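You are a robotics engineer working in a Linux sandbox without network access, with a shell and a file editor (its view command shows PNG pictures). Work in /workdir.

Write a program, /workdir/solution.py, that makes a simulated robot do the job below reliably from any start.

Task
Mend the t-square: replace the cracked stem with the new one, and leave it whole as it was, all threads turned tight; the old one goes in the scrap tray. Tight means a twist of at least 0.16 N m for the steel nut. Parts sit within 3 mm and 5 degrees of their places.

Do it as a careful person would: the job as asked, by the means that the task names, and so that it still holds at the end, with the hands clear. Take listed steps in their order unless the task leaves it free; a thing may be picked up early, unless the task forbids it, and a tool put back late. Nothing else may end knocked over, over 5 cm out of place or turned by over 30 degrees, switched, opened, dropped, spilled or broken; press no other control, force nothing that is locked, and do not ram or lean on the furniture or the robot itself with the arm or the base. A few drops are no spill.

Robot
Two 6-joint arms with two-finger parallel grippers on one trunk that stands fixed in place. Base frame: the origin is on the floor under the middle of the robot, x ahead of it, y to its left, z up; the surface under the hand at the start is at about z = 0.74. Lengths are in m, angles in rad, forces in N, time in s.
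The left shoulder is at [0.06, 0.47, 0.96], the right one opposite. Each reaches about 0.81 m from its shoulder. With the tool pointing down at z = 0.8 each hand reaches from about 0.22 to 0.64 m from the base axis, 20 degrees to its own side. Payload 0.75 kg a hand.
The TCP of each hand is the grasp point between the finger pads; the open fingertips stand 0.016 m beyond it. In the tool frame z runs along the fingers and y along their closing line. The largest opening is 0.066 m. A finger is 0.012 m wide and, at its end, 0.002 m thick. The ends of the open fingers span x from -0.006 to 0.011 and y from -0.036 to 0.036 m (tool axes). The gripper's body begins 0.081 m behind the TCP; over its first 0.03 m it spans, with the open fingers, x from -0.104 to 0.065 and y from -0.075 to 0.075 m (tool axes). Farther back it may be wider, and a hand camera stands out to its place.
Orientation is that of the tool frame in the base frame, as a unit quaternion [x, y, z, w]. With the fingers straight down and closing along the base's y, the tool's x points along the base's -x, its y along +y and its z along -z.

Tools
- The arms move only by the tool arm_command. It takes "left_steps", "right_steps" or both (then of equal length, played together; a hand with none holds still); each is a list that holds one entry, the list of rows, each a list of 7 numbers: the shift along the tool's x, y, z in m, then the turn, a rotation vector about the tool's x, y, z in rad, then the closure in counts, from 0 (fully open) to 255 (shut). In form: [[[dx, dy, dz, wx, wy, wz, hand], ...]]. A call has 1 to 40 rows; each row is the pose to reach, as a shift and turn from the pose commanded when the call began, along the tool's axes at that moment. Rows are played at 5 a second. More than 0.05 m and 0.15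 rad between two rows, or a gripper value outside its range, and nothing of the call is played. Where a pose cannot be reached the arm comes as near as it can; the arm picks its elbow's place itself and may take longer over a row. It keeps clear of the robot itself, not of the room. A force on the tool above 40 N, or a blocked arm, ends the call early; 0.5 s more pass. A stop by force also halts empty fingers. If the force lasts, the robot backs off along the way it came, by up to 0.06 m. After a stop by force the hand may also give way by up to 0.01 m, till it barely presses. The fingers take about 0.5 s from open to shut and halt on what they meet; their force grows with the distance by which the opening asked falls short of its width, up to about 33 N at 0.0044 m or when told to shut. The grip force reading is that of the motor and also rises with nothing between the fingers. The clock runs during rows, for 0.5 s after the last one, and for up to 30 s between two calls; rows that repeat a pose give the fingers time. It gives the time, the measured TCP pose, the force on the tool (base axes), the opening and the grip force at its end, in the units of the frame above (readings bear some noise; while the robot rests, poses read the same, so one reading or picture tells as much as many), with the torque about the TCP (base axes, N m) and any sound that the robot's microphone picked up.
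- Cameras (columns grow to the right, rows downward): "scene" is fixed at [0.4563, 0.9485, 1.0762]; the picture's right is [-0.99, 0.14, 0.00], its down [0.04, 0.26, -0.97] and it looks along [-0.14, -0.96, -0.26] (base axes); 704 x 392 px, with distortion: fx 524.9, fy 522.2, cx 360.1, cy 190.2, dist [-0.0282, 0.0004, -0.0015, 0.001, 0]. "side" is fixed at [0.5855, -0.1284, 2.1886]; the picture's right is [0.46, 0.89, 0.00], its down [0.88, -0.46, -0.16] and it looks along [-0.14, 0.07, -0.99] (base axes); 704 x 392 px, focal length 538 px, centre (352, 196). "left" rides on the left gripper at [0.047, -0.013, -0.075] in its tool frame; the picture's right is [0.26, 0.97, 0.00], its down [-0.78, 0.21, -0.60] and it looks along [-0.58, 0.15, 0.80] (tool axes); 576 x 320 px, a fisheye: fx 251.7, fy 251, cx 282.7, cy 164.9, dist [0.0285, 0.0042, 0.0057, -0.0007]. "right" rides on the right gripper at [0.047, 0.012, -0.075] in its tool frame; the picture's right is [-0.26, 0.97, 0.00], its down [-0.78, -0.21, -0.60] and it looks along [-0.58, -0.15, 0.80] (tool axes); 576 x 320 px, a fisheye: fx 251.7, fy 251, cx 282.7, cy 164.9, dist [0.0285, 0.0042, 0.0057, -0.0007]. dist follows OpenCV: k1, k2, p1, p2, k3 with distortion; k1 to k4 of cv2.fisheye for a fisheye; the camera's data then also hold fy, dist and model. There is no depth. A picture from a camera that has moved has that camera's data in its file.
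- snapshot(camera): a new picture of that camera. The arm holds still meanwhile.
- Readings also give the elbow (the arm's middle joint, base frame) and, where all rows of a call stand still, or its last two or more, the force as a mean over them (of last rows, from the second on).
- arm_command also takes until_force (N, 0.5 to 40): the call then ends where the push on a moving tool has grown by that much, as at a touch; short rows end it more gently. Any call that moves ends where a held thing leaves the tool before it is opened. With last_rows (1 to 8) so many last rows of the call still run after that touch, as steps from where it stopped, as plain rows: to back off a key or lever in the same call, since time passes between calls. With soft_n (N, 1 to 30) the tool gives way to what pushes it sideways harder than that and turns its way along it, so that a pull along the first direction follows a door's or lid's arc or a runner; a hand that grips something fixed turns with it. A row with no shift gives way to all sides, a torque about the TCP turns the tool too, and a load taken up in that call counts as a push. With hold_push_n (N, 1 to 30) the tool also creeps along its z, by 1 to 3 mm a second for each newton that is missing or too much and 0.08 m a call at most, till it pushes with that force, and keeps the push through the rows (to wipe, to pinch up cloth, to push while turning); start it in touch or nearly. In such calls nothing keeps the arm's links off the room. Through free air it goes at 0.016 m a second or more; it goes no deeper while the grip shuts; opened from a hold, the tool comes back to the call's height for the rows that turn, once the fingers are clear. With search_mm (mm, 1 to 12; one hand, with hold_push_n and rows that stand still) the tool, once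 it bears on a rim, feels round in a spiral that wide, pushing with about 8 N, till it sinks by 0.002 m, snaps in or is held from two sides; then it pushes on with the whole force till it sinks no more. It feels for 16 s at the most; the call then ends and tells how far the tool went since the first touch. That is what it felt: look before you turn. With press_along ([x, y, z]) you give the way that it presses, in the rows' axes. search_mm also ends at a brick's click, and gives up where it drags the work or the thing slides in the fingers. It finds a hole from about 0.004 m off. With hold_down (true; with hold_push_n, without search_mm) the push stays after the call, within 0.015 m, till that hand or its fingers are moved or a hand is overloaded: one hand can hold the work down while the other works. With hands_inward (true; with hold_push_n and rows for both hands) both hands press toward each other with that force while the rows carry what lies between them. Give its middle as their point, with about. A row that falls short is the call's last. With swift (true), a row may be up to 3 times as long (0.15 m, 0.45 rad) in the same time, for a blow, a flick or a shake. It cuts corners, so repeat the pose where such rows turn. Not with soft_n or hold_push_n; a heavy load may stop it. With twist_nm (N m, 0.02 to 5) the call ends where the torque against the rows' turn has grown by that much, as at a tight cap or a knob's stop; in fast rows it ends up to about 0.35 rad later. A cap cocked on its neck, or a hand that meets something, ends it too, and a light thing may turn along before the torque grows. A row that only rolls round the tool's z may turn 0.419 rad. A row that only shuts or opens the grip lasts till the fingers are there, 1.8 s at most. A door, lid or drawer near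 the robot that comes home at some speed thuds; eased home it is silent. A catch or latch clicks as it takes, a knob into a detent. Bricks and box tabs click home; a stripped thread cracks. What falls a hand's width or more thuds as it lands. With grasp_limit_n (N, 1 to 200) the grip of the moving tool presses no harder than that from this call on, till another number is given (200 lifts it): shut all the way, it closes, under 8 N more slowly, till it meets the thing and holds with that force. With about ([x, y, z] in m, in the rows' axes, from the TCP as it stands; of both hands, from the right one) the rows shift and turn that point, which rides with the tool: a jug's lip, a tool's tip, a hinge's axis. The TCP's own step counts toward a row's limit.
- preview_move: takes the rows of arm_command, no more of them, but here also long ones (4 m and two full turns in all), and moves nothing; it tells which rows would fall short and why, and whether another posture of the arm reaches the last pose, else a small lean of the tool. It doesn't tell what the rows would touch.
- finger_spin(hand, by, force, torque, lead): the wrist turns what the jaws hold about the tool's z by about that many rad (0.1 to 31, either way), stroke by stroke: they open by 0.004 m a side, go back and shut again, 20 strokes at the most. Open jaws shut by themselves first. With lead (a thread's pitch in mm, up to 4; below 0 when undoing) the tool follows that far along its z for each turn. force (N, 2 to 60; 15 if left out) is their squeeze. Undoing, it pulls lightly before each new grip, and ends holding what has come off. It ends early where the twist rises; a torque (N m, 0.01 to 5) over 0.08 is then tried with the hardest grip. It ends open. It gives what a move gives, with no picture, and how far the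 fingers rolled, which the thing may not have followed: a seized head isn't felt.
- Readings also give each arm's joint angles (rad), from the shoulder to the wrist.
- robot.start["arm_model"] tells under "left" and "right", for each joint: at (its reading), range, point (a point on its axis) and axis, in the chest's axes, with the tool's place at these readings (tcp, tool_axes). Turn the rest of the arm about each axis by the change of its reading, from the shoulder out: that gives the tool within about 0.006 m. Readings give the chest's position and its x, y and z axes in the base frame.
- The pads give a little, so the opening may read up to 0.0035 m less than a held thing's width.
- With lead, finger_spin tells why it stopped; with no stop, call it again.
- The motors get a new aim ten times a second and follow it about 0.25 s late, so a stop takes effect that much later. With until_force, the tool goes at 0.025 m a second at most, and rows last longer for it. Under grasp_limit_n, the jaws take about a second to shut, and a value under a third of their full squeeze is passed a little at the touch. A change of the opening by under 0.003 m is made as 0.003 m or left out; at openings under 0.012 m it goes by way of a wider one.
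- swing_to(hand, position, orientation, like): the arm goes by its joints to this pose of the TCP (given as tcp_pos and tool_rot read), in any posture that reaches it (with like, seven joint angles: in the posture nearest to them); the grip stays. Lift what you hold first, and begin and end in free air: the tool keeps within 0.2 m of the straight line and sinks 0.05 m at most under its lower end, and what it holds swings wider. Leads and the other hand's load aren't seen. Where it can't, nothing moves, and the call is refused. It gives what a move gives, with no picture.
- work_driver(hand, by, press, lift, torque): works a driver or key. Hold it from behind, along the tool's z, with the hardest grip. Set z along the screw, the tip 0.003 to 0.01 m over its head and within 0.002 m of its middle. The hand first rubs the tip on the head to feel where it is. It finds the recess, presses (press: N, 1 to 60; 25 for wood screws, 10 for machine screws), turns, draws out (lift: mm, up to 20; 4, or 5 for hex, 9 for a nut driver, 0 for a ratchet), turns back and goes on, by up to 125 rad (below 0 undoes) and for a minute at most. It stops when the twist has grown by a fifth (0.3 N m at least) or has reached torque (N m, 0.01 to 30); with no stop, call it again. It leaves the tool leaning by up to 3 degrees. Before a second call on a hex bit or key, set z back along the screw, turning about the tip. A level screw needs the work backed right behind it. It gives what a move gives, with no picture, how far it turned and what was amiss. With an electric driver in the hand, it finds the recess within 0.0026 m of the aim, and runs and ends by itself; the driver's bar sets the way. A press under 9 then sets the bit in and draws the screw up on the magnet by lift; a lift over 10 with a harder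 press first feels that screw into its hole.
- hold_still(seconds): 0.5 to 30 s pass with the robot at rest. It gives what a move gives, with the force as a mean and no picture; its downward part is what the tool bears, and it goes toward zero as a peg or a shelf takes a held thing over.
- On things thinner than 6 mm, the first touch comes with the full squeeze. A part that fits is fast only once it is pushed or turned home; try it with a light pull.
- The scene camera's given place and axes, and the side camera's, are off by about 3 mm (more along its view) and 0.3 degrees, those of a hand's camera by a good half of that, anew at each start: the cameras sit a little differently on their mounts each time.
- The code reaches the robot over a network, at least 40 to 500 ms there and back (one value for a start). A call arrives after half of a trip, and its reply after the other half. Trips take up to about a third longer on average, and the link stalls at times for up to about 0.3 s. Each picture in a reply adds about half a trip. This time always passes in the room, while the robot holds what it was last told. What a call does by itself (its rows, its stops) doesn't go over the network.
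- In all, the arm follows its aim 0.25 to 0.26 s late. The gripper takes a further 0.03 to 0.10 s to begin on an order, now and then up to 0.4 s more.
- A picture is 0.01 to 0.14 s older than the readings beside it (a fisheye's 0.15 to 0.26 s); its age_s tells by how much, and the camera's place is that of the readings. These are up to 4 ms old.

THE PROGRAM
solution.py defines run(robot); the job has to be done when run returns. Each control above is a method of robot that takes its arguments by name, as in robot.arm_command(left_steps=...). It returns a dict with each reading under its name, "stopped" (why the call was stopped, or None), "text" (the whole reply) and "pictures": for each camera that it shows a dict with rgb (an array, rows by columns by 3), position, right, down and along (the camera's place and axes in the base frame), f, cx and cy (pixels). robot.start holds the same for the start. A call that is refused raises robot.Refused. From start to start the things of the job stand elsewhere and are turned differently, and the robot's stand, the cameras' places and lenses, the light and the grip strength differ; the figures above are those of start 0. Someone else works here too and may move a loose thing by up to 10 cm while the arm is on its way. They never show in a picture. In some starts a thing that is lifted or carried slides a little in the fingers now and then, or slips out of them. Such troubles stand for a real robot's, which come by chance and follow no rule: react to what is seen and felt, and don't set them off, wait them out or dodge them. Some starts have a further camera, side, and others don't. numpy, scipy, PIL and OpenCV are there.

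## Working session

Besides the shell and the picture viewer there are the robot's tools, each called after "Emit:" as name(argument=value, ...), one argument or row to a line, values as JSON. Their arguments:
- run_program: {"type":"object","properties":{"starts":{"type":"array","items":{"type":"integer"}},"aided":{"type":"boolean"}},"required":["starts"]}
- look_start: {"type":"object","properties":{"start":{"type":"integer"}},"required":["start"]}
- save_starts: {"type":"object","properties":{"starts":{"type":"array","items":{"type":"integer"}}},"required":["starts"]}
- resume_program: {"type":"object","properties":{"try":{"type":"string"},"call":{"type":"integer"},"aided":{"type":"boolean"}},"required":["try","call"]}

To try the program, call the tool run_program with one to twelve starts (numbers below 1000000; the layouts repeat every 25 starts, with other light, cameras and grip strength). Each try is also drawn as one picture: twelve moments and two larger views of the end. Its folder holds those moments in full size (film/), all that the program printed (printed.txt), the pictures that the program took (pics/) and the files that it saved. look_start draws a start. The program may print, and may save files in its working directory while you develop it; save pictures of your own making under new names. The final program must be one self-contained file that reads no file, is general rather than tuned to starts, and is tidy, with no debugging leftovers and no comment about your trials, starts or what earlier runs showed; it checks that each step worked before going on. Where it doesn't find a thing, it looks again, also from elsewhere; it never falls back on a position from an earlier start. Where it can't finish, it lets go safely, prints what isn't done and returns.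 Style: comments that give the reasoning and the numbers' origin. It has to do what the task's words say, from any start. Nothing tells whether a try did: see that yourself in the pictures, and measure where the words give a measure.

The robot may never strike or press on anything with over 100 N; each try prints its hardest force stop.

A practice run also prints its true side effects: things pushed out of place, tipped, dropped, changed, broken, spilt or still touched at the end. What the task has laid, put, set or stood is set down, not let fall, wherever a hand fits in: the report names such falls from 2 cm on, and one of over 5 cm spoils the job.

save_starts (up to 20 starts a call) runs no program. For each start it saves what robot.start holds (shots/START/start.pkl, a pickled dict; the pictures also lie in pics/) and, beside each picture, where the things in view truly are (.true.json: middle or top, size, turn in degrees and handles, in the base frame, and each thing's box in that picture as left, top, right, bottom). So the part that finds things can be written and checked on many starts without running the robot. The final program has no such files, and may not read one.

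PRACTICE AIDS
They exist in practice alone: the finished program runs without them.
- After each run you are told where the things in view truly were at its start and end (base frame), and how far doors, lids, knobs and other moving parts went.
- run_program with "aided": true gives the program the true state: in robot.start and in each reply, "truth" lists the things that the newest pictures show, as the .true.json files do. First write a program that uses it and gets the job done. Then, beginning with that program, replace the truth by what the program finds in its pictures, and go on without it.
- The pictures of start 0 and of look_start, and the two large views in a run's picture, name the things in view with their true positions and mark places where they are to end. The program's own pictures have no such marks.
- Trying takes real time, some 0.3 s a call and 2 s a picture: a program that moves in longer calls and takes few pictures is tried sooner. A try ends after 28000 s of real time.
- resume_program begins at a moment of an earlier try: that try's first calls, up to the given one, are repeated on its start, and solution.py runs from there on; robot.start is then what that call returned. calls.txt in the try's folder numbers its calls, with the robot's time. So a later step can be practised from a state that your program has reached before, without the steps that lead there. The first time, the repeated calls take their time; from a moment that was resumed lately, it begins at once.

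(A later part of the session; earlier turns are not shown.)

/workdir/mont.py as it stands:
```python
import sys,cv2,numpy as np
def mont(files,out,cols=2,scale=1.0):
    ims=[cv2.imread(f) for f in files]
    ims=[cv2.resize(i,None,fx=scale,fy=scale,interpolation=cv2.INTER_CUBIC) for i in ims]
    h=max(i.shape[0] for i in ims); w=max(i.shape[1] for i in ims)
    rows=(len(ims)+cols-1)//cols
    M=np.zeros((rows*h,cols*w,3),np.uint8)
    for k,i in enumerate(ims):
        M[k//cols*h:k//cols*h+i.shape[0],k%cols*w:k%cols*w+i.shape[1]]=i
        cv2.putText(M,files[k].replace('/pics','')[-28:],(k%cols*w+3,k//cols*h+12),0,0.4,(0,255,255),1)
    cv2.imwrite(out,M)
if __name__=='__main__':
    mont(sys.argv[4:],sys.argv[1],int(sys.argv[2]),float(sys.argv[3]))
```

```bash
cd /workdir; mkdir -p parts; cat > kin0.py <<'E'
import numpy as np
from scipy.spatial.transform import Rotation as Rot
J=[0,1,3,4,5,6]
def rv(w): return Rot.from_rotvec(w).as_matrix()
class Kin:
    def __init__(s,start,side):
        m=start['arm_model'][side]; o=np.array([0,0,0.96])
        s.q0=np.array(m['at'])[J]; s.pt=np.array(m['point'])[J]+o; s.ax=np.array(m['axis'])[J]; s.ax/=np.linalg.norm(s.ax,axis=1)[:,None]
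        s.p0=np.array(m['tcp'])+o; s.R0=Rot.from_matrix(np.array(m['tool_axes']).T).as_matrix()
    def fk(s,q):
        R=np.eye(3);t=np.zeros(3);A=[];P=[]
        for k in range(6):
            A.append(R@s.ax[k]);P.append(R@s.pt[k]+t)
            Rk=rv(s.ax[k]*(q[k]-s.q0[k])); t=R@(s.pt[k]-Rk@s.pt[k])+t; R=R@Rk
        p=R@s.p0+t
        Jm=np.array([np.r_[np.cross(a,p-c),a] for a,c in zip(A,P)]).T
        return p,R@s.R0,Jm
    def ik(s,p,R,q):
        q=np.array(q,float)
        for _ in range(20):
            p1,R1,Jm=s.fk(q); e=np.r_[p-p1,Rot.from_matrix(R@R1.T).as_rotvec()]
            q+=np.linalg.solve(Jm.T@Jm+1e-8*np.eye(6),Jm.T@e)
        return q
E
python3 -c "
import pickle,glob,numpy as np
from kin0 import *
np.set_printoptions(precision=1,suppress=True,linewidth=200)
L=pickle.load(open('runs/004_start1/log.pkl','rb'))
K=Kin(pickle.load(open('shots/1/start.pkl','rb')),'left')
for r in L:
    if 'cmd' not in r or r['cmd'][0]!='left': continue
    q=np.array(r['left_joint angles'])[J]; p,R,Jm=K.fk(q)
    qc=K.ik(r['cmd'][1],r['cmd'][2],q)
    tau=Jm.T@np.r_[r['left_mean force'],r['left_ft_torque']]
    print(r['tag'],(p-r['left_tcp_pos'])*1e3,(q*1e3).round(),'lag',(qc-q)*1e3,'tau',np.round(tau*10,1))
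" | awk 'NR<62'
```

```text
 [ 0.1  0.1 -0.4] [-204.  346. 1471.   10. 1335. -202.] lag [  2.4   1.   -4.5 -10.2  -6.1  -0.4] tau [-1.7  4.3 14.6 -1.5  8.8 -0.1]
 [ 0.4 -0.1  0.8] [-204.  490. 1618.   12. 1030. -206.] lag [  2.4  -0.6  14.2 -12.3  -9.3   3.6] tau [-1.  -7.6 -6.4 -1.  -0.9 -0.3]
 [-0.1  0.  -0.5] [-204.  492. 1625.   12. 1019. -208.] lag [  2.4  -2.6   7.2 -12.3   1.7   5.6] tau [-0.8 -5.  -5.5 -0.2 -2.  -0.1]
 [ 0.2  0.2 -0.1] [-204.  492. 1625.   12. 1019. -208.] lag [  2.4  -2.6   7.2 -12.3   1.7   5.6] tau [ 0.7 -3.4 -0.3  0.2  0.8 -0.2]
 [0.4 0.4 0.2] [-204.  492. 1625.   12. 1021. -206.] lag [  2.4  -2.6   7.2 -12.3  -0.3   3.6] tau [ 0.1 -2.4  0.6 -0.1  0.6 -0.1]
 [ 0.  -0.3  0.3] [-202.  372. 1503.   12. 1292. -206.] lag [  0.4 -16.3 -15.5 -12.2   7.1   3.6] tau [-1.4  9.3  4.7 -0.  -1.7  0.3]
 [-0.2  0.3 -0.4] [ 649.  295. 1543.   -5. 1306.  648.] lag [-3.7  7.6 -8.9  5.4 -0.5 -3.7] tau [-0.1  2.9 13.9  0.4  7.9 -0.2]
 [-0.   0.1 -0.4] [ 695.  208. 1688.   -5. 1257.  695.] lag [ -1.4 -14.9   5.6   5.5  -1.6  -2.4] tau [  0.   -0.9 -16.2   0.5 -10.2   0.1]
 [ 0.1  0.7 -0.4] [ 860.  332. 1557.   -9. 1257.  860.] lag [ 0.7  6.5 -8.   9.6 -2.4 -0.4] tau [ 0.8  3.6 14.7  0.4  8.7 -0.4]
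 [ 0.   0.3 -0.3] [ 607.  386. 1716.   -9. 1028. -953.] lag [ -2.4   5.1   6.2   8.2   0.7 -12.9] tau [ 1.1 -7.  -7.4  0.1 -1.6  0.1]
 [-0.   0.2 -0.2] [ 682.  393. 1822.   -7.  916. -887.] lag [ 1.7  4.  11.5  6.1 -4.5  0.3] tau [-0.1 -7.5 -6.5 -0.7 -0.9 -0.3]
 [ 0.2 -0.2  0.1] [ 682.  393. 1827.   -9.  913. -112.] lag [ 1.5  4.1  6.4  8.8 -1.1 -5.3] tau [ 0.6 -2.5 -3.6  0.7 -0.8 -0. ]
 [-0.4  0.2 -0.5] [ 682.  394. 1829.   -9.  915.  686.] lag [ 1.3  3.1  4.4  9.6 -3.3 -3.9] tau [-0.1 -4.3 -4.   0.1 -0.9 -0.1]
 [-0.2 -0.3 -0.1] [ 682.  394. 1829.   -5.  913. 1478.] lag [ 1.2  2.9  4.8  6.  -2.   3.7] tau [ 0.3 -2.7  1.9 -0.7  1.5 -0.4]
 [ 0.5 -0.1  0.2] [ 682.  394. 1831.  -10.  909. 2258.] lag [ 1.3  2.7  3.1 10.8  1.3 -6.1] tau [0.4 1.4 6.9 0.2 3.3 0.2]
 [ 0.2 -0.3 -0.1] [ 759.  553. 1555.  -10. 1031. 2332.] lag [-1.2  5.7 -7.6 10.7  3.9 -5.5] tau [ 0.6  3.1 13.4 -0.3  8.  -0.3]
 [0.4 0.1 0.3] [ 899.  735. 1216.   -9. 1190. 2471.] lag [-1.   5.4 -4.9  9.5 -0.6 -4.1] tau [ 0.2  5.9 17.4  0.1 11.3 -0.1]
 [0.1 0.1 0.1] [ 899.  740. 1210.  -10. 1194.  904.] lag [-1.1  1.   0.1 10.6 -3.  -7.2] tau [ 1.6  2.7  9.3  0.6  6.8 -0. ]
 [-0.2  0.2 -1. ] [ 899.  742. 1210.  -10. 1192. -663.] lag [-0.8 -1.   0.   9.4 -0.9 -9.4] tau [ 0.3  2.   9.1  0.3  6.9 -0. ]
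 [-0.   0.2 -0.7] [ 529.  702. 1232.   -2. 1222.  527.] lag [ 0.2 -9.6 -2.8  2.4 -1.4  1.2] tau [ 1.4  6.5  8.4  0.7  4.1 -0.1]
step [ 0.1 -0.1 -0.5] [ 529.  702. 1225.   -2. 1223.  527.] lag [-0.8 -6.5 -1.5  2.4  0.2  0.2] tau [ 0.9  8.  13.5  0.4  7.1  0. ]
step [-0.1 -0.  -0.8] [ 529.  702. 1225.   -2. 1223.  527.] lag [-1.8 -3.4 -7.2  2.4  2.9 -0.8] tau [ 0.4  6.4 10.7  0.2  5.7  0.1]
step [-0.   0.1 -0.3] [ 529.  702. 1216.   -2. 1229.  527.] lag [-2.7 -0.2 -4.   2.4 -0.5 -1.7] tau [ 0.4  7.2 16.9  0.1 10.3 -0.2]
step [ 0.2 -0.4 -0.2] [ 529.  702. 1211.   -2. 1230.  527.] lag [-3.7  2.9 -4.8  2.3  1.2 -2.7] tau [-0.1  6.5 17.1  0.3 10.9  0.2]
step [-0.3 -0.1  0. ] [ 527.  705. 1201.   -2. 1236.  527.] lag [-3.6  6.2 -6.5  2.3  0.6 -4.6] tau [ 0.4  7.2 18.5  0.5 11.5  0.3]
step [-0.  -0.3  0.3] [ 525.  714. 1185.   -2. 1243.  524.] lag [-3.5  3.6 -2.4  2.3 -1.  -3.5] tau [-0.3  4.7 17.2 -0.4 12.2  0. ]
step [-0.  -0.2  0.2] [ 522.  719. 1175.   -2. 1248.  522.] lag [-2.4  5.1 -4.4  2.3 -0.5 -3.4] tau [ 1.6  7.5 19.4  0.5 12.2 -0.2]
step [-0.4 -0.2 -0.5] [ 520.  728. 1161.   -2. 1253.  520.] lag [-2.3  2.6 -2.5  2.3  0.1 -3.3] tau [ 0.1  6.3 18.4 -0.3 12.3 -0.4]
step [-0.4 -0.1 -0.1] [ 520.  728. 1159.   -3. 1255.  520.] lag [-1.3 -0.7  5.6  3.3 -4.7 -2.3] tau [0.3 3.8 9.5 0.5 6.8 0.4]
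step [-0.7  0.1 -0.4] [ 520.  728. 1161.   -3. 1253.  520.] lag [-0.4 -3.9  9.6  3.3 -5.5 -1.4] tau [ 2.3 -6.1 -7.9  0.9 -3.5  0.1]
step [ 0.1 -0.2 -0. ] [ 520.  728. 1162.   -3. 1250.  520.] lag [ 0.6 -7.2 14.7  3.3 -5.2 -0.4] tau [  0.8  -6.2 -10.4   0.3  -5.4  -0.1]
step [-0.1 -0.2 -0.2] [ 520.  728. 1171.   -3. 1246.  520.] lag [  1.5 -10.4  11.6   3.3  -4.    0.5] tau [  0.6  -7.  -13.7   0.   -8.   -0.3]
step [0.3 0.2 0.1] [ 520.  728. 1178.   -3. 1244.  522.] lag [  3.4 -16.8  16.5   3.3  -7.4   0.4] tau [ -1.1  -2.7 -13.1  -0.6  -9.2   0.2]
step [-0.6 -0.2 -0.4] [ 524.  728. 1194.   -3. 1237.  524.] lag [  1.3 -23.1  12.2   3.3  -5.8   0.3] tau [ -1.   -2.7 -17.8  -0.1 -12.8   0.1]
step [ 0.5 -0.3  0.6] [ 524.  724. 1204.   -3. 1232.  525.] lag [  3.2 -25.4  13.8   3.4  -6.1   1.2] tau [  0.2  -2.1 -19.9  -0.1 -15.   -0.1]
step [0.1 0.1 0.1] [ 527.  721. 1213.   -3. 1229.  527.] lag [  2.2 -28.6  16.2   3.4  -8.4   1.2] tau [  0.5  -0.8 -18.9   0.2 -14.6  -0. ]
step [-0.2 -0.5  0.8] [ 529.  712. 1225.   -3. 1223.  529.] lag [  2.1 -25.7  15.5   3.4  -7.5   1.1] tau [ -1.4  -1.7 -19.4  -0.7 -14.4  -0.5]
step [-0.4 -0.6 -0.3] [ 531.  705. 1241.   -3. 1215.  531.] lag [  2.1 -24.8  10.7   3.4  -4.6   1.1] tau [ -0.   -0.9 -18.7   0.1 -14.2  -0.3]
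step [0.3 0.2 0.3] [ 531.  698. 1251.   -3. 1211.  532.] lag [  4.1 -23.8  11.8   3.4  -5.7   2.1] tau [ -0.3  -2.6 -19.4  -0.2 -14.1  -0. ]
step [-0.1  0.2 -0.6] [ 531.  698. 1236.   -3. 1220.  531.] lag [-1.8 -5.6 -6.8  3.4  0.6 -2.8] tau [-0.6  9.8 13.7  0.2  6.3  0.3]
step [-0.2  0.2 -0.3] [ 531.  698. 1234.   -3. 1222.  531.] lag [-3.5 -7.4 -1.5  3.4 -2.9 -4.5] tau [-0.5  6.7 11.7  0.4  6.2  0.2]
step [-0.5  0.2 -0.6] [ 529.  698. 1234.   -3. 1222.  529.] lag [-3.1 -9.2  1.8  3.4 -4.4 -4.2] tau [-0.4  2.1  0.8 -0.1  0.1  0.1]
step [-0.1 -0.4  0.3] [ 529.  696. 1234.   -3. 1220.  527.] lag [-4.8 -8.9  5.1  3.4 -3.9 -3.8] tau [-0.3  0.4 -3.3  0.  -2.6 -0.1]
step [ 0.1 -0.1  0.4] [ 525.  696. 1234.   -3. 1220.  525.] lag [ -2.5 -10.7   8.3   3.3  -5.4  -3.5] tau [ 0.1 -2.8 -9.7  0.2 -5.8  0.2]
step [-0.1  0.1  0.2] [ 522.  696. 1241.   -3. 1216.  522.] lag [ -2.9 -14.2   7.8   3.3  -4.3  -3.9] tau [  1.3  -3.3 -15.6   0.5 -10.6   0.1]
step [0.1 0.1 0.2] [ 517.  696. 1244.   -3. 1213.  517.] lag [ -1.2 -17.7  11.2   3.3  -4.2  -2.2] tau [ -1.9  -3.1 -15.6  -0.8 -11.    0.1]
step [-0.  -0.1 -0.2] [ 515.  696. 1251.   -3. 1210.  515.] lag [ -2.6 -21.1  10.5   3.3  -4.1  -3.6] tau [  1.2  -3.  -17.    0.8 -11.8   0.2]
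step [-0.2  0.1 -0.3] [ 510.  695. 1257.   -3. 1208.  510.] lag [ -1.  -23.5  10.7   3.3  -4.9  -2. ] tau [ -0.9  -2.3 -18.5  -0.6 -13.5   0. ]
step [-0.1 -0.  -0.5] [ 510.  695. 1257.   -3. 1208.  510.] lag [  0.7 -21.8   7.6   3.3  -3.5  -0.3] tau [  2.2   1.7 -10.5   0.8  -9.   -0.1]
step [ 0.1 -0.   0.2] [ 510.  693. 1257.   -3. 1208.  510.] lag [  2.4 -18.1   4.5   3.3  -2.1   1.4] tau [-1.1  5.  -2.  -0.4 -4.1  0.1]
step [0.2 0.2 0.1] [ 510.  693. 1257.   -3. 1208.  510.] lag [  4.1 -16.4   1.4   3.3  -0.7   3.1] tau [-3.4  8.9  1.9 -0.4 -2.7  0.7]
step [ 0.   0.1 -0.2] [ 511.  693. 1257.   -3. 1208.  513.] lag [  4.8 -14.7  -1.8   3.3   0.8   1.8] tau [ 0.3  5.5  0.7  0.3 -2.2 -0.3]
step [ 0.1  0.3 -0.3] [ 515.  693. 1253.   -3. 1211.  517.] lag [  4.1 -11.2  -4.2   3.3   0.7   1.1] tau [-1.8  9.3 11.2 -0.2  4.2  0.2]
step [-0.4  0.2 -0.6] [ 520.  693. 1248.   -3. 1215.  520.] lag [ 2.5 -7.7 -5.7  3.3 -0.4  1.5] tau [-0.3  8.3 11.8 -0.4  5.3  0. ]
step [ 0.1  0.1 -0.1] [ 522.  693. 1239.   -3. 1218.  524.] lag [ 3.9 -4.2 -3.2  3.4 -0.4  0.8] tau [-0.1  8.6 15.1  0.3  8.1  0.2]
step [ 0.   0.2 -0.6] [ 525.  693. 1234.   -3. 1220.  525.] lag [ 4.2 -0.6 -4.8  3.4  0.6  3.2] tau [-0.9  7.4 16.7 -0.3  9.7 -0.1]
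step [-0.3 -0.4 -0.1] [ 531.  693. 1229.   -3. 1222.  531.] lag [ 1.5  3.1 -6.5  3.4  1.7  0.5] tau [-1.2  8.3 17.8 -0.3 10.3  0. ]
step [0.4 0.5 0.3] [ 532.  695. 1220.   -3. 1227.  534.] lag [ 3.8  4.7 -4.3  3.4 -0.2  0.8] tau [-1.2  5.4 17.8 -0.5 11.7 -0.1]
step [-0.1 -0.1 -0.1] [ 536.  698. 1215.   -3. 1230.  536.] lag [ 3.1  5.4 -6.1  3.4 -0.1  2.1] tau [-2.1  5.2 17.8 -0.4 11.7  0.5]
step [ 0.3 -0.2  0.3] [ 532.  698. 1218.   -3. 1225.  532.] lag [-2.8 -5.6 11.2  3.4 -4.4 -3.8] tau [-0.9 -5.7 -8.9 -0.2 -4.5  0.1]
step [-0.1 -0.1 -0.2] [ 532.  698. 1220.   -3. 1225.  532.] lag [-2.8 -6.9  8.1  3.4 -1.9 -3.8] tau [-0.1 -3.5 -7.9 -0.5 -4.7  0.1]
```

```bash
cd /workdir; P=runs/004_start1/pics; ls $P | grep png | tr '\n' ' '; python3 mont.py v/a.png 3 1.1 $(ls $P/*_left.png | tail -12);  python3 mont.py v/b.png 3 1.1 $(ls $P/*_left.png | sed -n 2,4p) $(ls $P/*_right.png | tail -6)
```

```text
000_left.png 000_right.png 000_scene.png 000_side.png 004_right.png 006_right.png 009_right.png 011_right.png 016_left.png 019_left.png 021_left.png 024_left.png 028_right.png 030_right.png 033_right.png 035_right.png 038_right.png 040_right.png 046_left.png 048_left.png 051_left.png 053_left.png 056_left.png 058_left.png 061_left.png 063_left.png 066_left.png 068_left.png 071_left.png 073_left.png 
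```

View /workdir/v/a.png

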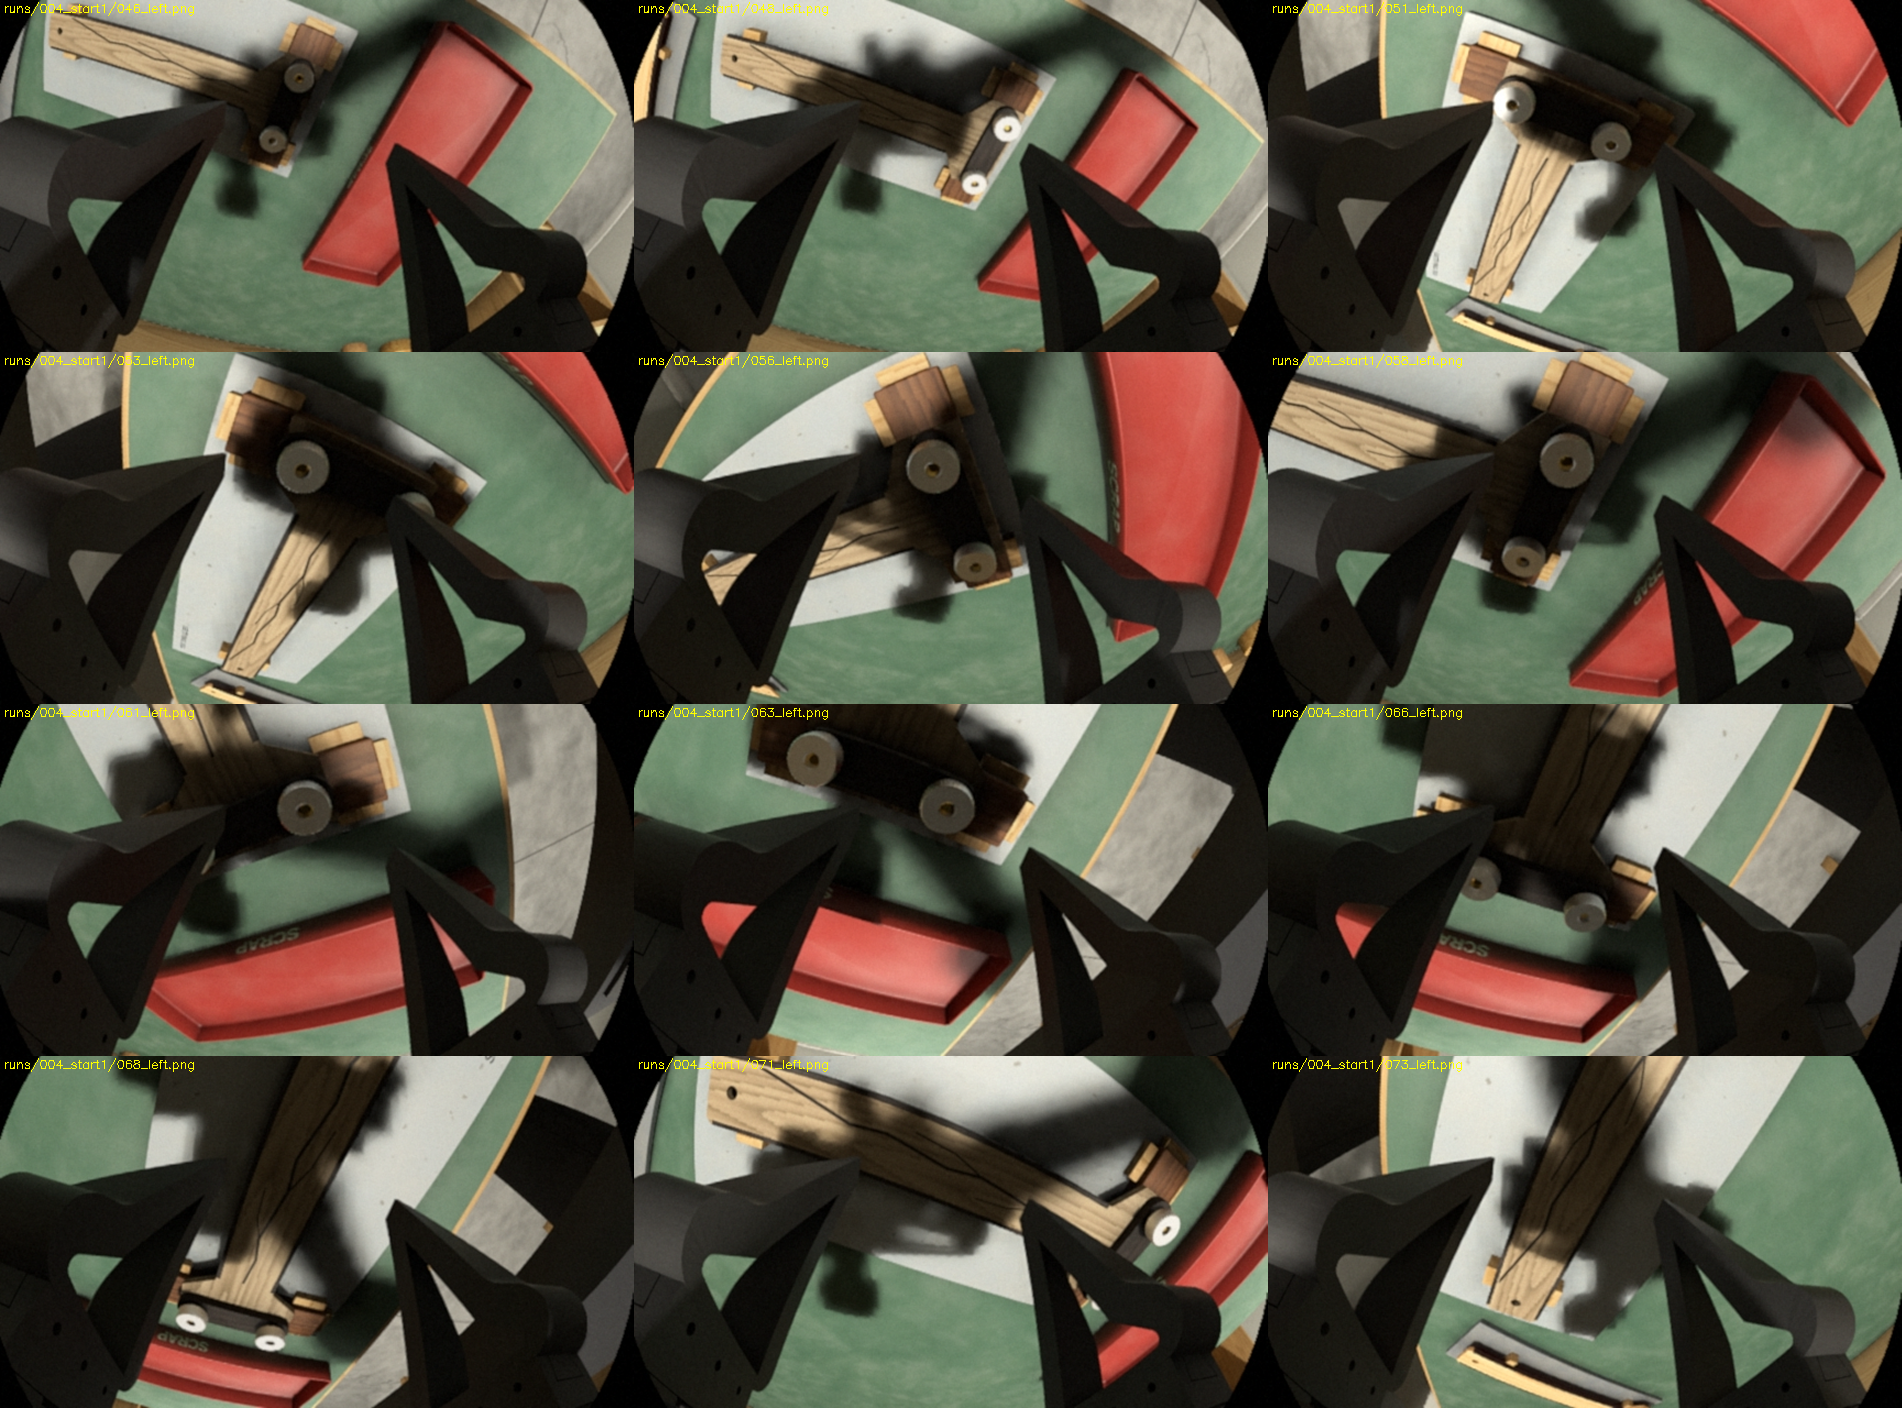

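View /workdir/v/b.png

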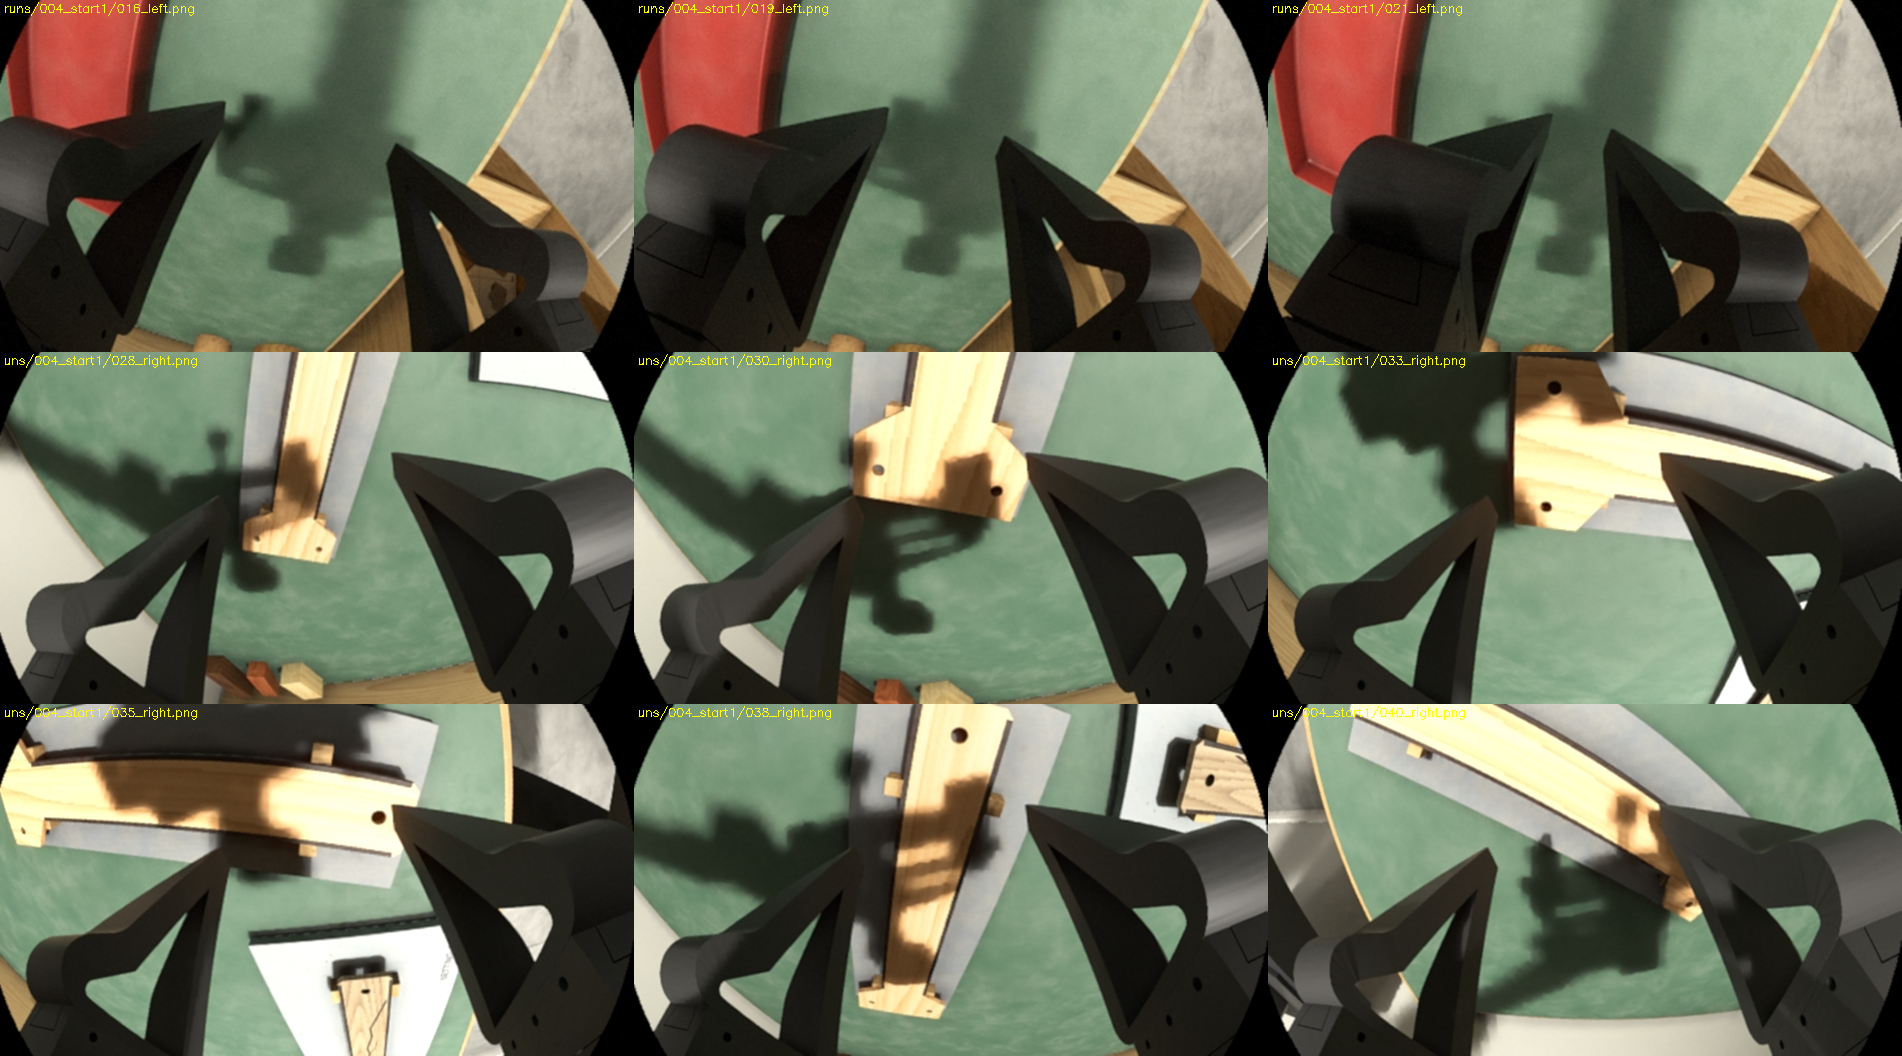

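```bash
cd /workdir; cat > parts/10_geometry.py <<'E'
import cv2
import numpy as np
from scipy.ndimage import maximum_filter1d
from scipy.spatial.transform import Rotation

MM = 1e-3
DEG = np.pi / 180
UP = np.array([0.0, 0.0, 1.0])


# ---------------------------------------------------------------- poses (4 x 4 matrices)

def turn(vector):
    return Rotation.from_rotvec(vector).as_matrix()


def turn_of(matrix):
    return Rotation.from_matrix(matrix).as_rotvec()


def pose(position=(0, 0, 0), rotation=None):
    T = np.eye(4)
    T[:3, 3] = position
    if rotation is not None:
        T[:3, :3] = rotation
    return T


def flat_pose(x, y, z, yaw=0.0):
    return pose((x, y, z), turn(UP * yaw))


def inverse(T):
    return pose(-T[:3, :3].T @ T[:3, 3], T[:3, :3].T)


def apply(T, points):
    return np.asarray(points, float) @ T[:3, :3].T + T[:3, 3]


def nudge(step):
    """The pose that a shift and a rotation vector, six numbers in all, stand for."""
    return pose(step[:3], turn(step[3:]))


def step_of(T):
    return np.r_[T[:3, 3], turn_of(T[:3, :3])]


def carry_over(T):
    """6 x 6 matrix that rewrites a small step in T's own axes as a step in the outer axes."""
    R, p = T[:3, :3], T[:3, 3]
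    return np.block([[R, np.cross(p, R.T).T], [np.zeros((3, 3)), R]])


def spread(shift, angle):
    """Covariance of a step from standard deviations, one or three for each half."""
    return np.diag(np.r_[np.broadcast_to(shift, 3), np.broadcast_to(angle, 3)] ** 2)


def yaw_of(T):
    return np.arctan2(T[1, 0], T[0, 0])


def wrap(angle, period=2 * np.pi):
    return (angle + period / 2) % period - period / 2


def unit(v):
    v = np.asarray(v, float)
    return v / (np.linalg.norm(v, axis=-1, keepdims=True) + 1e-12)


# ---------------------------------------------------------------- pictures

class View:
    """One picture with its lens. `pose` is the camera's place as the robot gives it."""

    def __init__(self, picture):
        self.rgb = np.asarray(picture["rgb"], np.float32)
        self.height, self.width = self.rgb.shape[:2]
        self.focal = np.array([picture["f"], picture.get("fy", picture["f"])])
        self.centre = np.array([picture["cx"], picture["cy"]])
        self.fisheye = picture.get("model") == "fisheye"
        self.dist = np.r_[picture.get("dist", []), np.zeros(5)][:5]
        axes = np.array([picture["right"], picture["down"], picture["along"]]).T
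        self.pose = pose(picture["position"], Rotation.from_matrix(axes).as_matrix())
        # In logarithms a shadow only adds a constant, so an edge keeps its contrast in the
        # shade of the hand. The 6 grey levels keep the grain of black pixels from blowing up.
        self.log = np.log(cv2.GaussianBlur(self.rgb, (0, 0), 0.6) + 6)

    def project(self, points):
        """Pixels of points in camera axes (OpenCV's two lens models)."""
        x, y, z = np.moveaxis(np.asarray(points, float), -1, 0)
        k = self.dist
        if self.fisheye:
            r = np.hypot(x, y) + 1e-12
            t = np.minimum(np.arctan2(r, z), 2.0)
            scale = t * (1 + k[0] * t**2 + k[1] * t**4 + k[2] * t**6 + k[3] * t**8) / r
            u, v = x * scale, y * scale
        else:
            z = np.maximum(z, 0.5 * np.hypot(x, y) + 1e-9)
            x, y = x / z, y / z
            r2 = x * x + y * y
            radial = 1 + k[0] * r2 + k[1] * r2**2 + k[4] * r2**3
            u = x * radial + 2 * k[2] * x * y + k[3] * (r2 + 2 * x * x)
            v = y * radial + 2 * k[3] * x * y + k[2] * (r2 + 2 * y * y)
        return np.stack([u, v], -1) * self.focal + self.centre

    def rays(self, pixels):
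        """Unit directions, in camera axes, of the hand camera's pixels."""
        xy = (np.asarray(pixels, float) - self.centre) / self.focal
        r = np.linalg.norm(xy, axis=-1, keepdims=True) + 1e-12
        t, k = np.minimum(r, 1.6), self.dist
        for _ in range(6):
            t = np.minimum(r, 1.6) / (1 + k[0] * t**2 + k[1] * t**4 + k[2] * t**6 + k[3] * t**8)
        return np.concatenate([xy / r * np.sin(t), np.cos(t)], -1)

    def inside(self, pixels, margin=3):
        u, v = pixels[..., 0], pixels[..., 1]
        ok = (u > margin) & (v > margin) & (u < self.width - 1 - margin) & (v < self.height - 1 - margin)
        if self.fisheye:  # its picture is a disc as wide as the frame
            ok &= np.linalg.norm(pixels - self.centre, axis=-1) < 0.485 * self.width - margin
        return ok

    def sample(self, image, pixels):
        """Values of `image` at a 2-D array of pixels."""
        pixels = np.asarray(pixels, np.float32)
        return cv2.remap(image, pixels[..., 0], pixels[..., 1], cv2.INTER_LINEAR,
                         borderMode=cv2.BORDER_REPLICATE)
E
cat > fingers0.py <<'E'
import pickle,numpy as np,cv2
L=pickle.load(open('runs/004_start1/log.pkl','rb'))
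F=[r for r in L if r['tag']=='fingers']
im=F[4]['pictures']['left']['rgb'] if 'left' in F[4]['pictures'] else None
print([list(f['pictures']) for f in F])
def big(im,x0,y0,x1,y1,s):
    c=(255*(im[y0:y1,x0:x1,::-1]/255.)**0.55).astype(np.uint8)
    c=cv2.resize(c,None,fx=s,fy=s,interpolation=cv2.INTER_CUBIC)
    for x in range((x0//20+1)*20,x1,20):
        X=int((x-x0+.5)*s); cv2.line(c,(X,0),(X,8),(0,255,255),1); cv2.putText(c,str(x),(X-12,20),0,.35,(0,255,255))
        for y in range((y0//20+1)*20,y1,20): cv2.circle(c,(X,int((y-y0+.5)*s)),1,(0,255,255),-1)
    for y in range((y0//20+1)*20,y1,20):
        Y=int((y-y0+.5)*s); cv2.putText(c,str(y),(0,Y+4),0,.35,(0,255,255))
    return c
cv2.imwrite('v/a.png',np.vstack([big(F[k]['pictures']['left']['rgb'],0,70,576,320,3) for k in (4,6)]))
E
python3 fingers0.py
```

```text
[['right'], ['right'], ['right'], ['right'], ['left'], ['left'], ['left'], ['left']]
```

View /workdir/v/a.png

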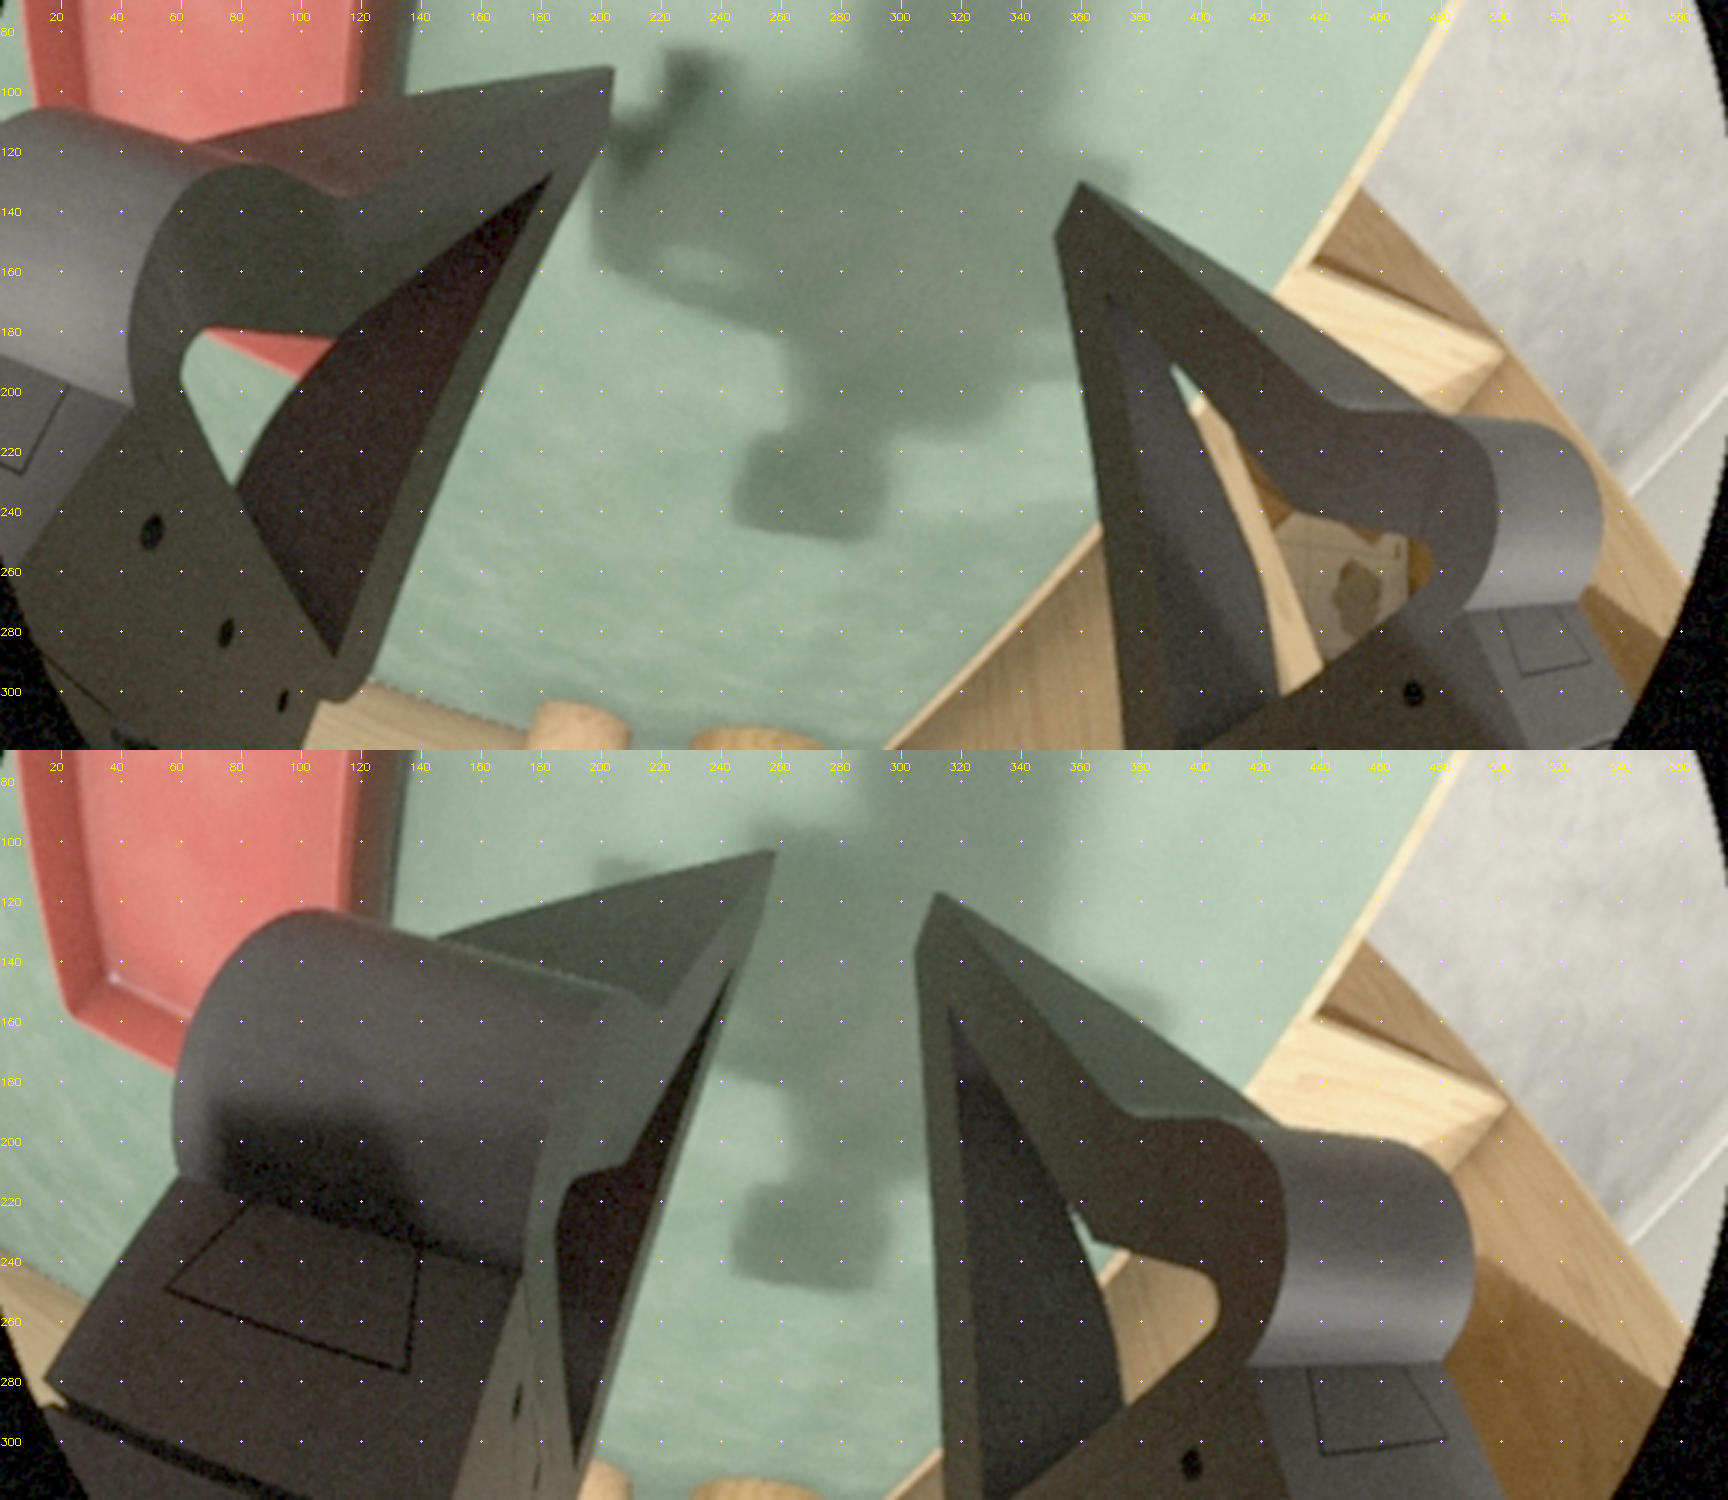

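```bash
cd /workdir; cat > dev.py <<'E'
import glob,pickle,json,sys,time
def load_parts(upto='99'):
    g=globals()
    for f in sorted(glob.glob('/workdir/parts/*.py')):
        if f.split('/')[-1][:2]<=upto: exec(compile(open(f).read(),f,'exec'),g)
load_parts()
np.set_printoptions(precision=2,suppress=True,linewidth=200)
def tool_of(r,side): return pose(r[side+'_tcp_pos'],Rotation.from_quat(r[side+'_tool_rot']).as_matrix())
def gam(rgb,g=0.6): return np.ascontiguousarray((255*(np.asarray(rgb)[...,::-1]/255.)**g).astype(np.uint8))
def tile(ims,cols):
    h=max(i.shape[0] for i in ims); w=max(i.shape[1] for i in ims)
    M=np.zeros(((len(ims)+cols-1)//cols*h,cols*w,3),np.uint8)
    for k,i in enumerate(ims): M[k//cols*h:k//cols*h+i.shape[0],k%cols*w:k%cols*w+i.shape[1]]=i
    return M
def start_truth(s):
    th={}
    for f in glob.glob(f'/workdir/shots/{s}/pics/*.true.json'):
        for t in json.load(open(f))['things']:
            if 'centre' in t: th[t['name']]=t
    return th
E
cat > tri.py <<'E'
from dev import *
L=pickle.load(open('runs/004_start1/log.pkl','rb'))
F=[r for r in L if r['tag']=='fingers']
V=View(F[4]['pictures']['left']); M=inverse(tool_of(F[4]['state'],'left'))@V.pose
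print(M)
def tri(a,b,sg):
    o1=M[:3,3]-[0,sg*.033,0];o2=M[:3,3]-[0,sg*.011,0]
    d1=M[:3,:3]@V.rays(np.array(a));d2=M[:3,:3]@V.rays(np.array(b))
    t=np.linalg.lstsq(np.c_[d1,-d2],o2-o1,rcond=None)[0]
    p1=o1+t[0]*d1;p2=o2+t[1]*d2
    return (p1+p2)/2*1e3,np.linalg.norm(p1-p2)*1e3
for n,a,b,sg in [('A tip',(204,92),(258,103),-1),('A tip2',(203,112),(254,122),-1),('A in',(183,127),(243,143),-1),('A low',(112,288),(192,310),-1),('A knee',(115,135),(219,156),-1),('A k top near',(82,125),(205,150),-1),('A k top far',(20,105),(105,122),-1),('A k base',(44,205),(173,244),-1),
 ('B tip',(360,130),(312,117),1),('B tip2',(351,148),(305,137),1),('B knee',(447,206),(377,190),1),('B k near',(499,240),(428,232),1),('B k far',(534,240),(491,240),1),('B k top far',(508,210),(460,200),1),('B kb near',(487,273),(415,275),1),('B kb far',(525,270),(480,273),1),('B hole',(471,301),(397,308),1)]:
    print(n,*tri(a,b,sg))
E
python3 tri.py
```

```text
[[ 0.26 -0.78 -0.58  0.05]
 [ 0.97  0.21  0.15 -0.01]
 [-0.   -0.6   0.8  -0.08]
 [ 0.    0.    0.    1.  ]]
A tip [ 7.26 -0.55 17.31] 0.16276275308638935
A tip2 [-2.4  -0.35 18.97] 0.33845317095371863
A in [-0.02 -2.59 -1.14] 1.152661737969079
A low [-18.49  -7.22 -53.41] 0.19417036755758024
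A knee [ 18.27  -5.83 -37.11] 0.24986563593344105
A k top near [ 24.67  -7.06 -44.91] 0.19353982191054556
A k top far [ 24.88 -25.32 -43.25] 0.04557915893207134
A k base [ 17.44  -8.26 -57.09] 0.059952720702681137
B tip [ 6.86 -0.01 17.48] 0.014820198246774809
B tip2 [-3.45  0.35 18.55] 0.1339390097777856
B knee [ 18.32   5.13 -37.74] 0.4811111724751647
B k near [ 24.2    6.8  -53.58] 0.22808822204359652
B k far [ 23.9   26.36 -53.12] 0.7299642507487846
B k top far [ 23.98  23.5  -42.34] 0.15948433148581034
B kb near [ 17.24   7.82 -57.21] 0.005321218291124472
B kb far [ 17.46  26.7  -57.3 ] 0.09185025633075337
B hole [ 10.42   7.77 -60.31] 0.04552703486216979
```

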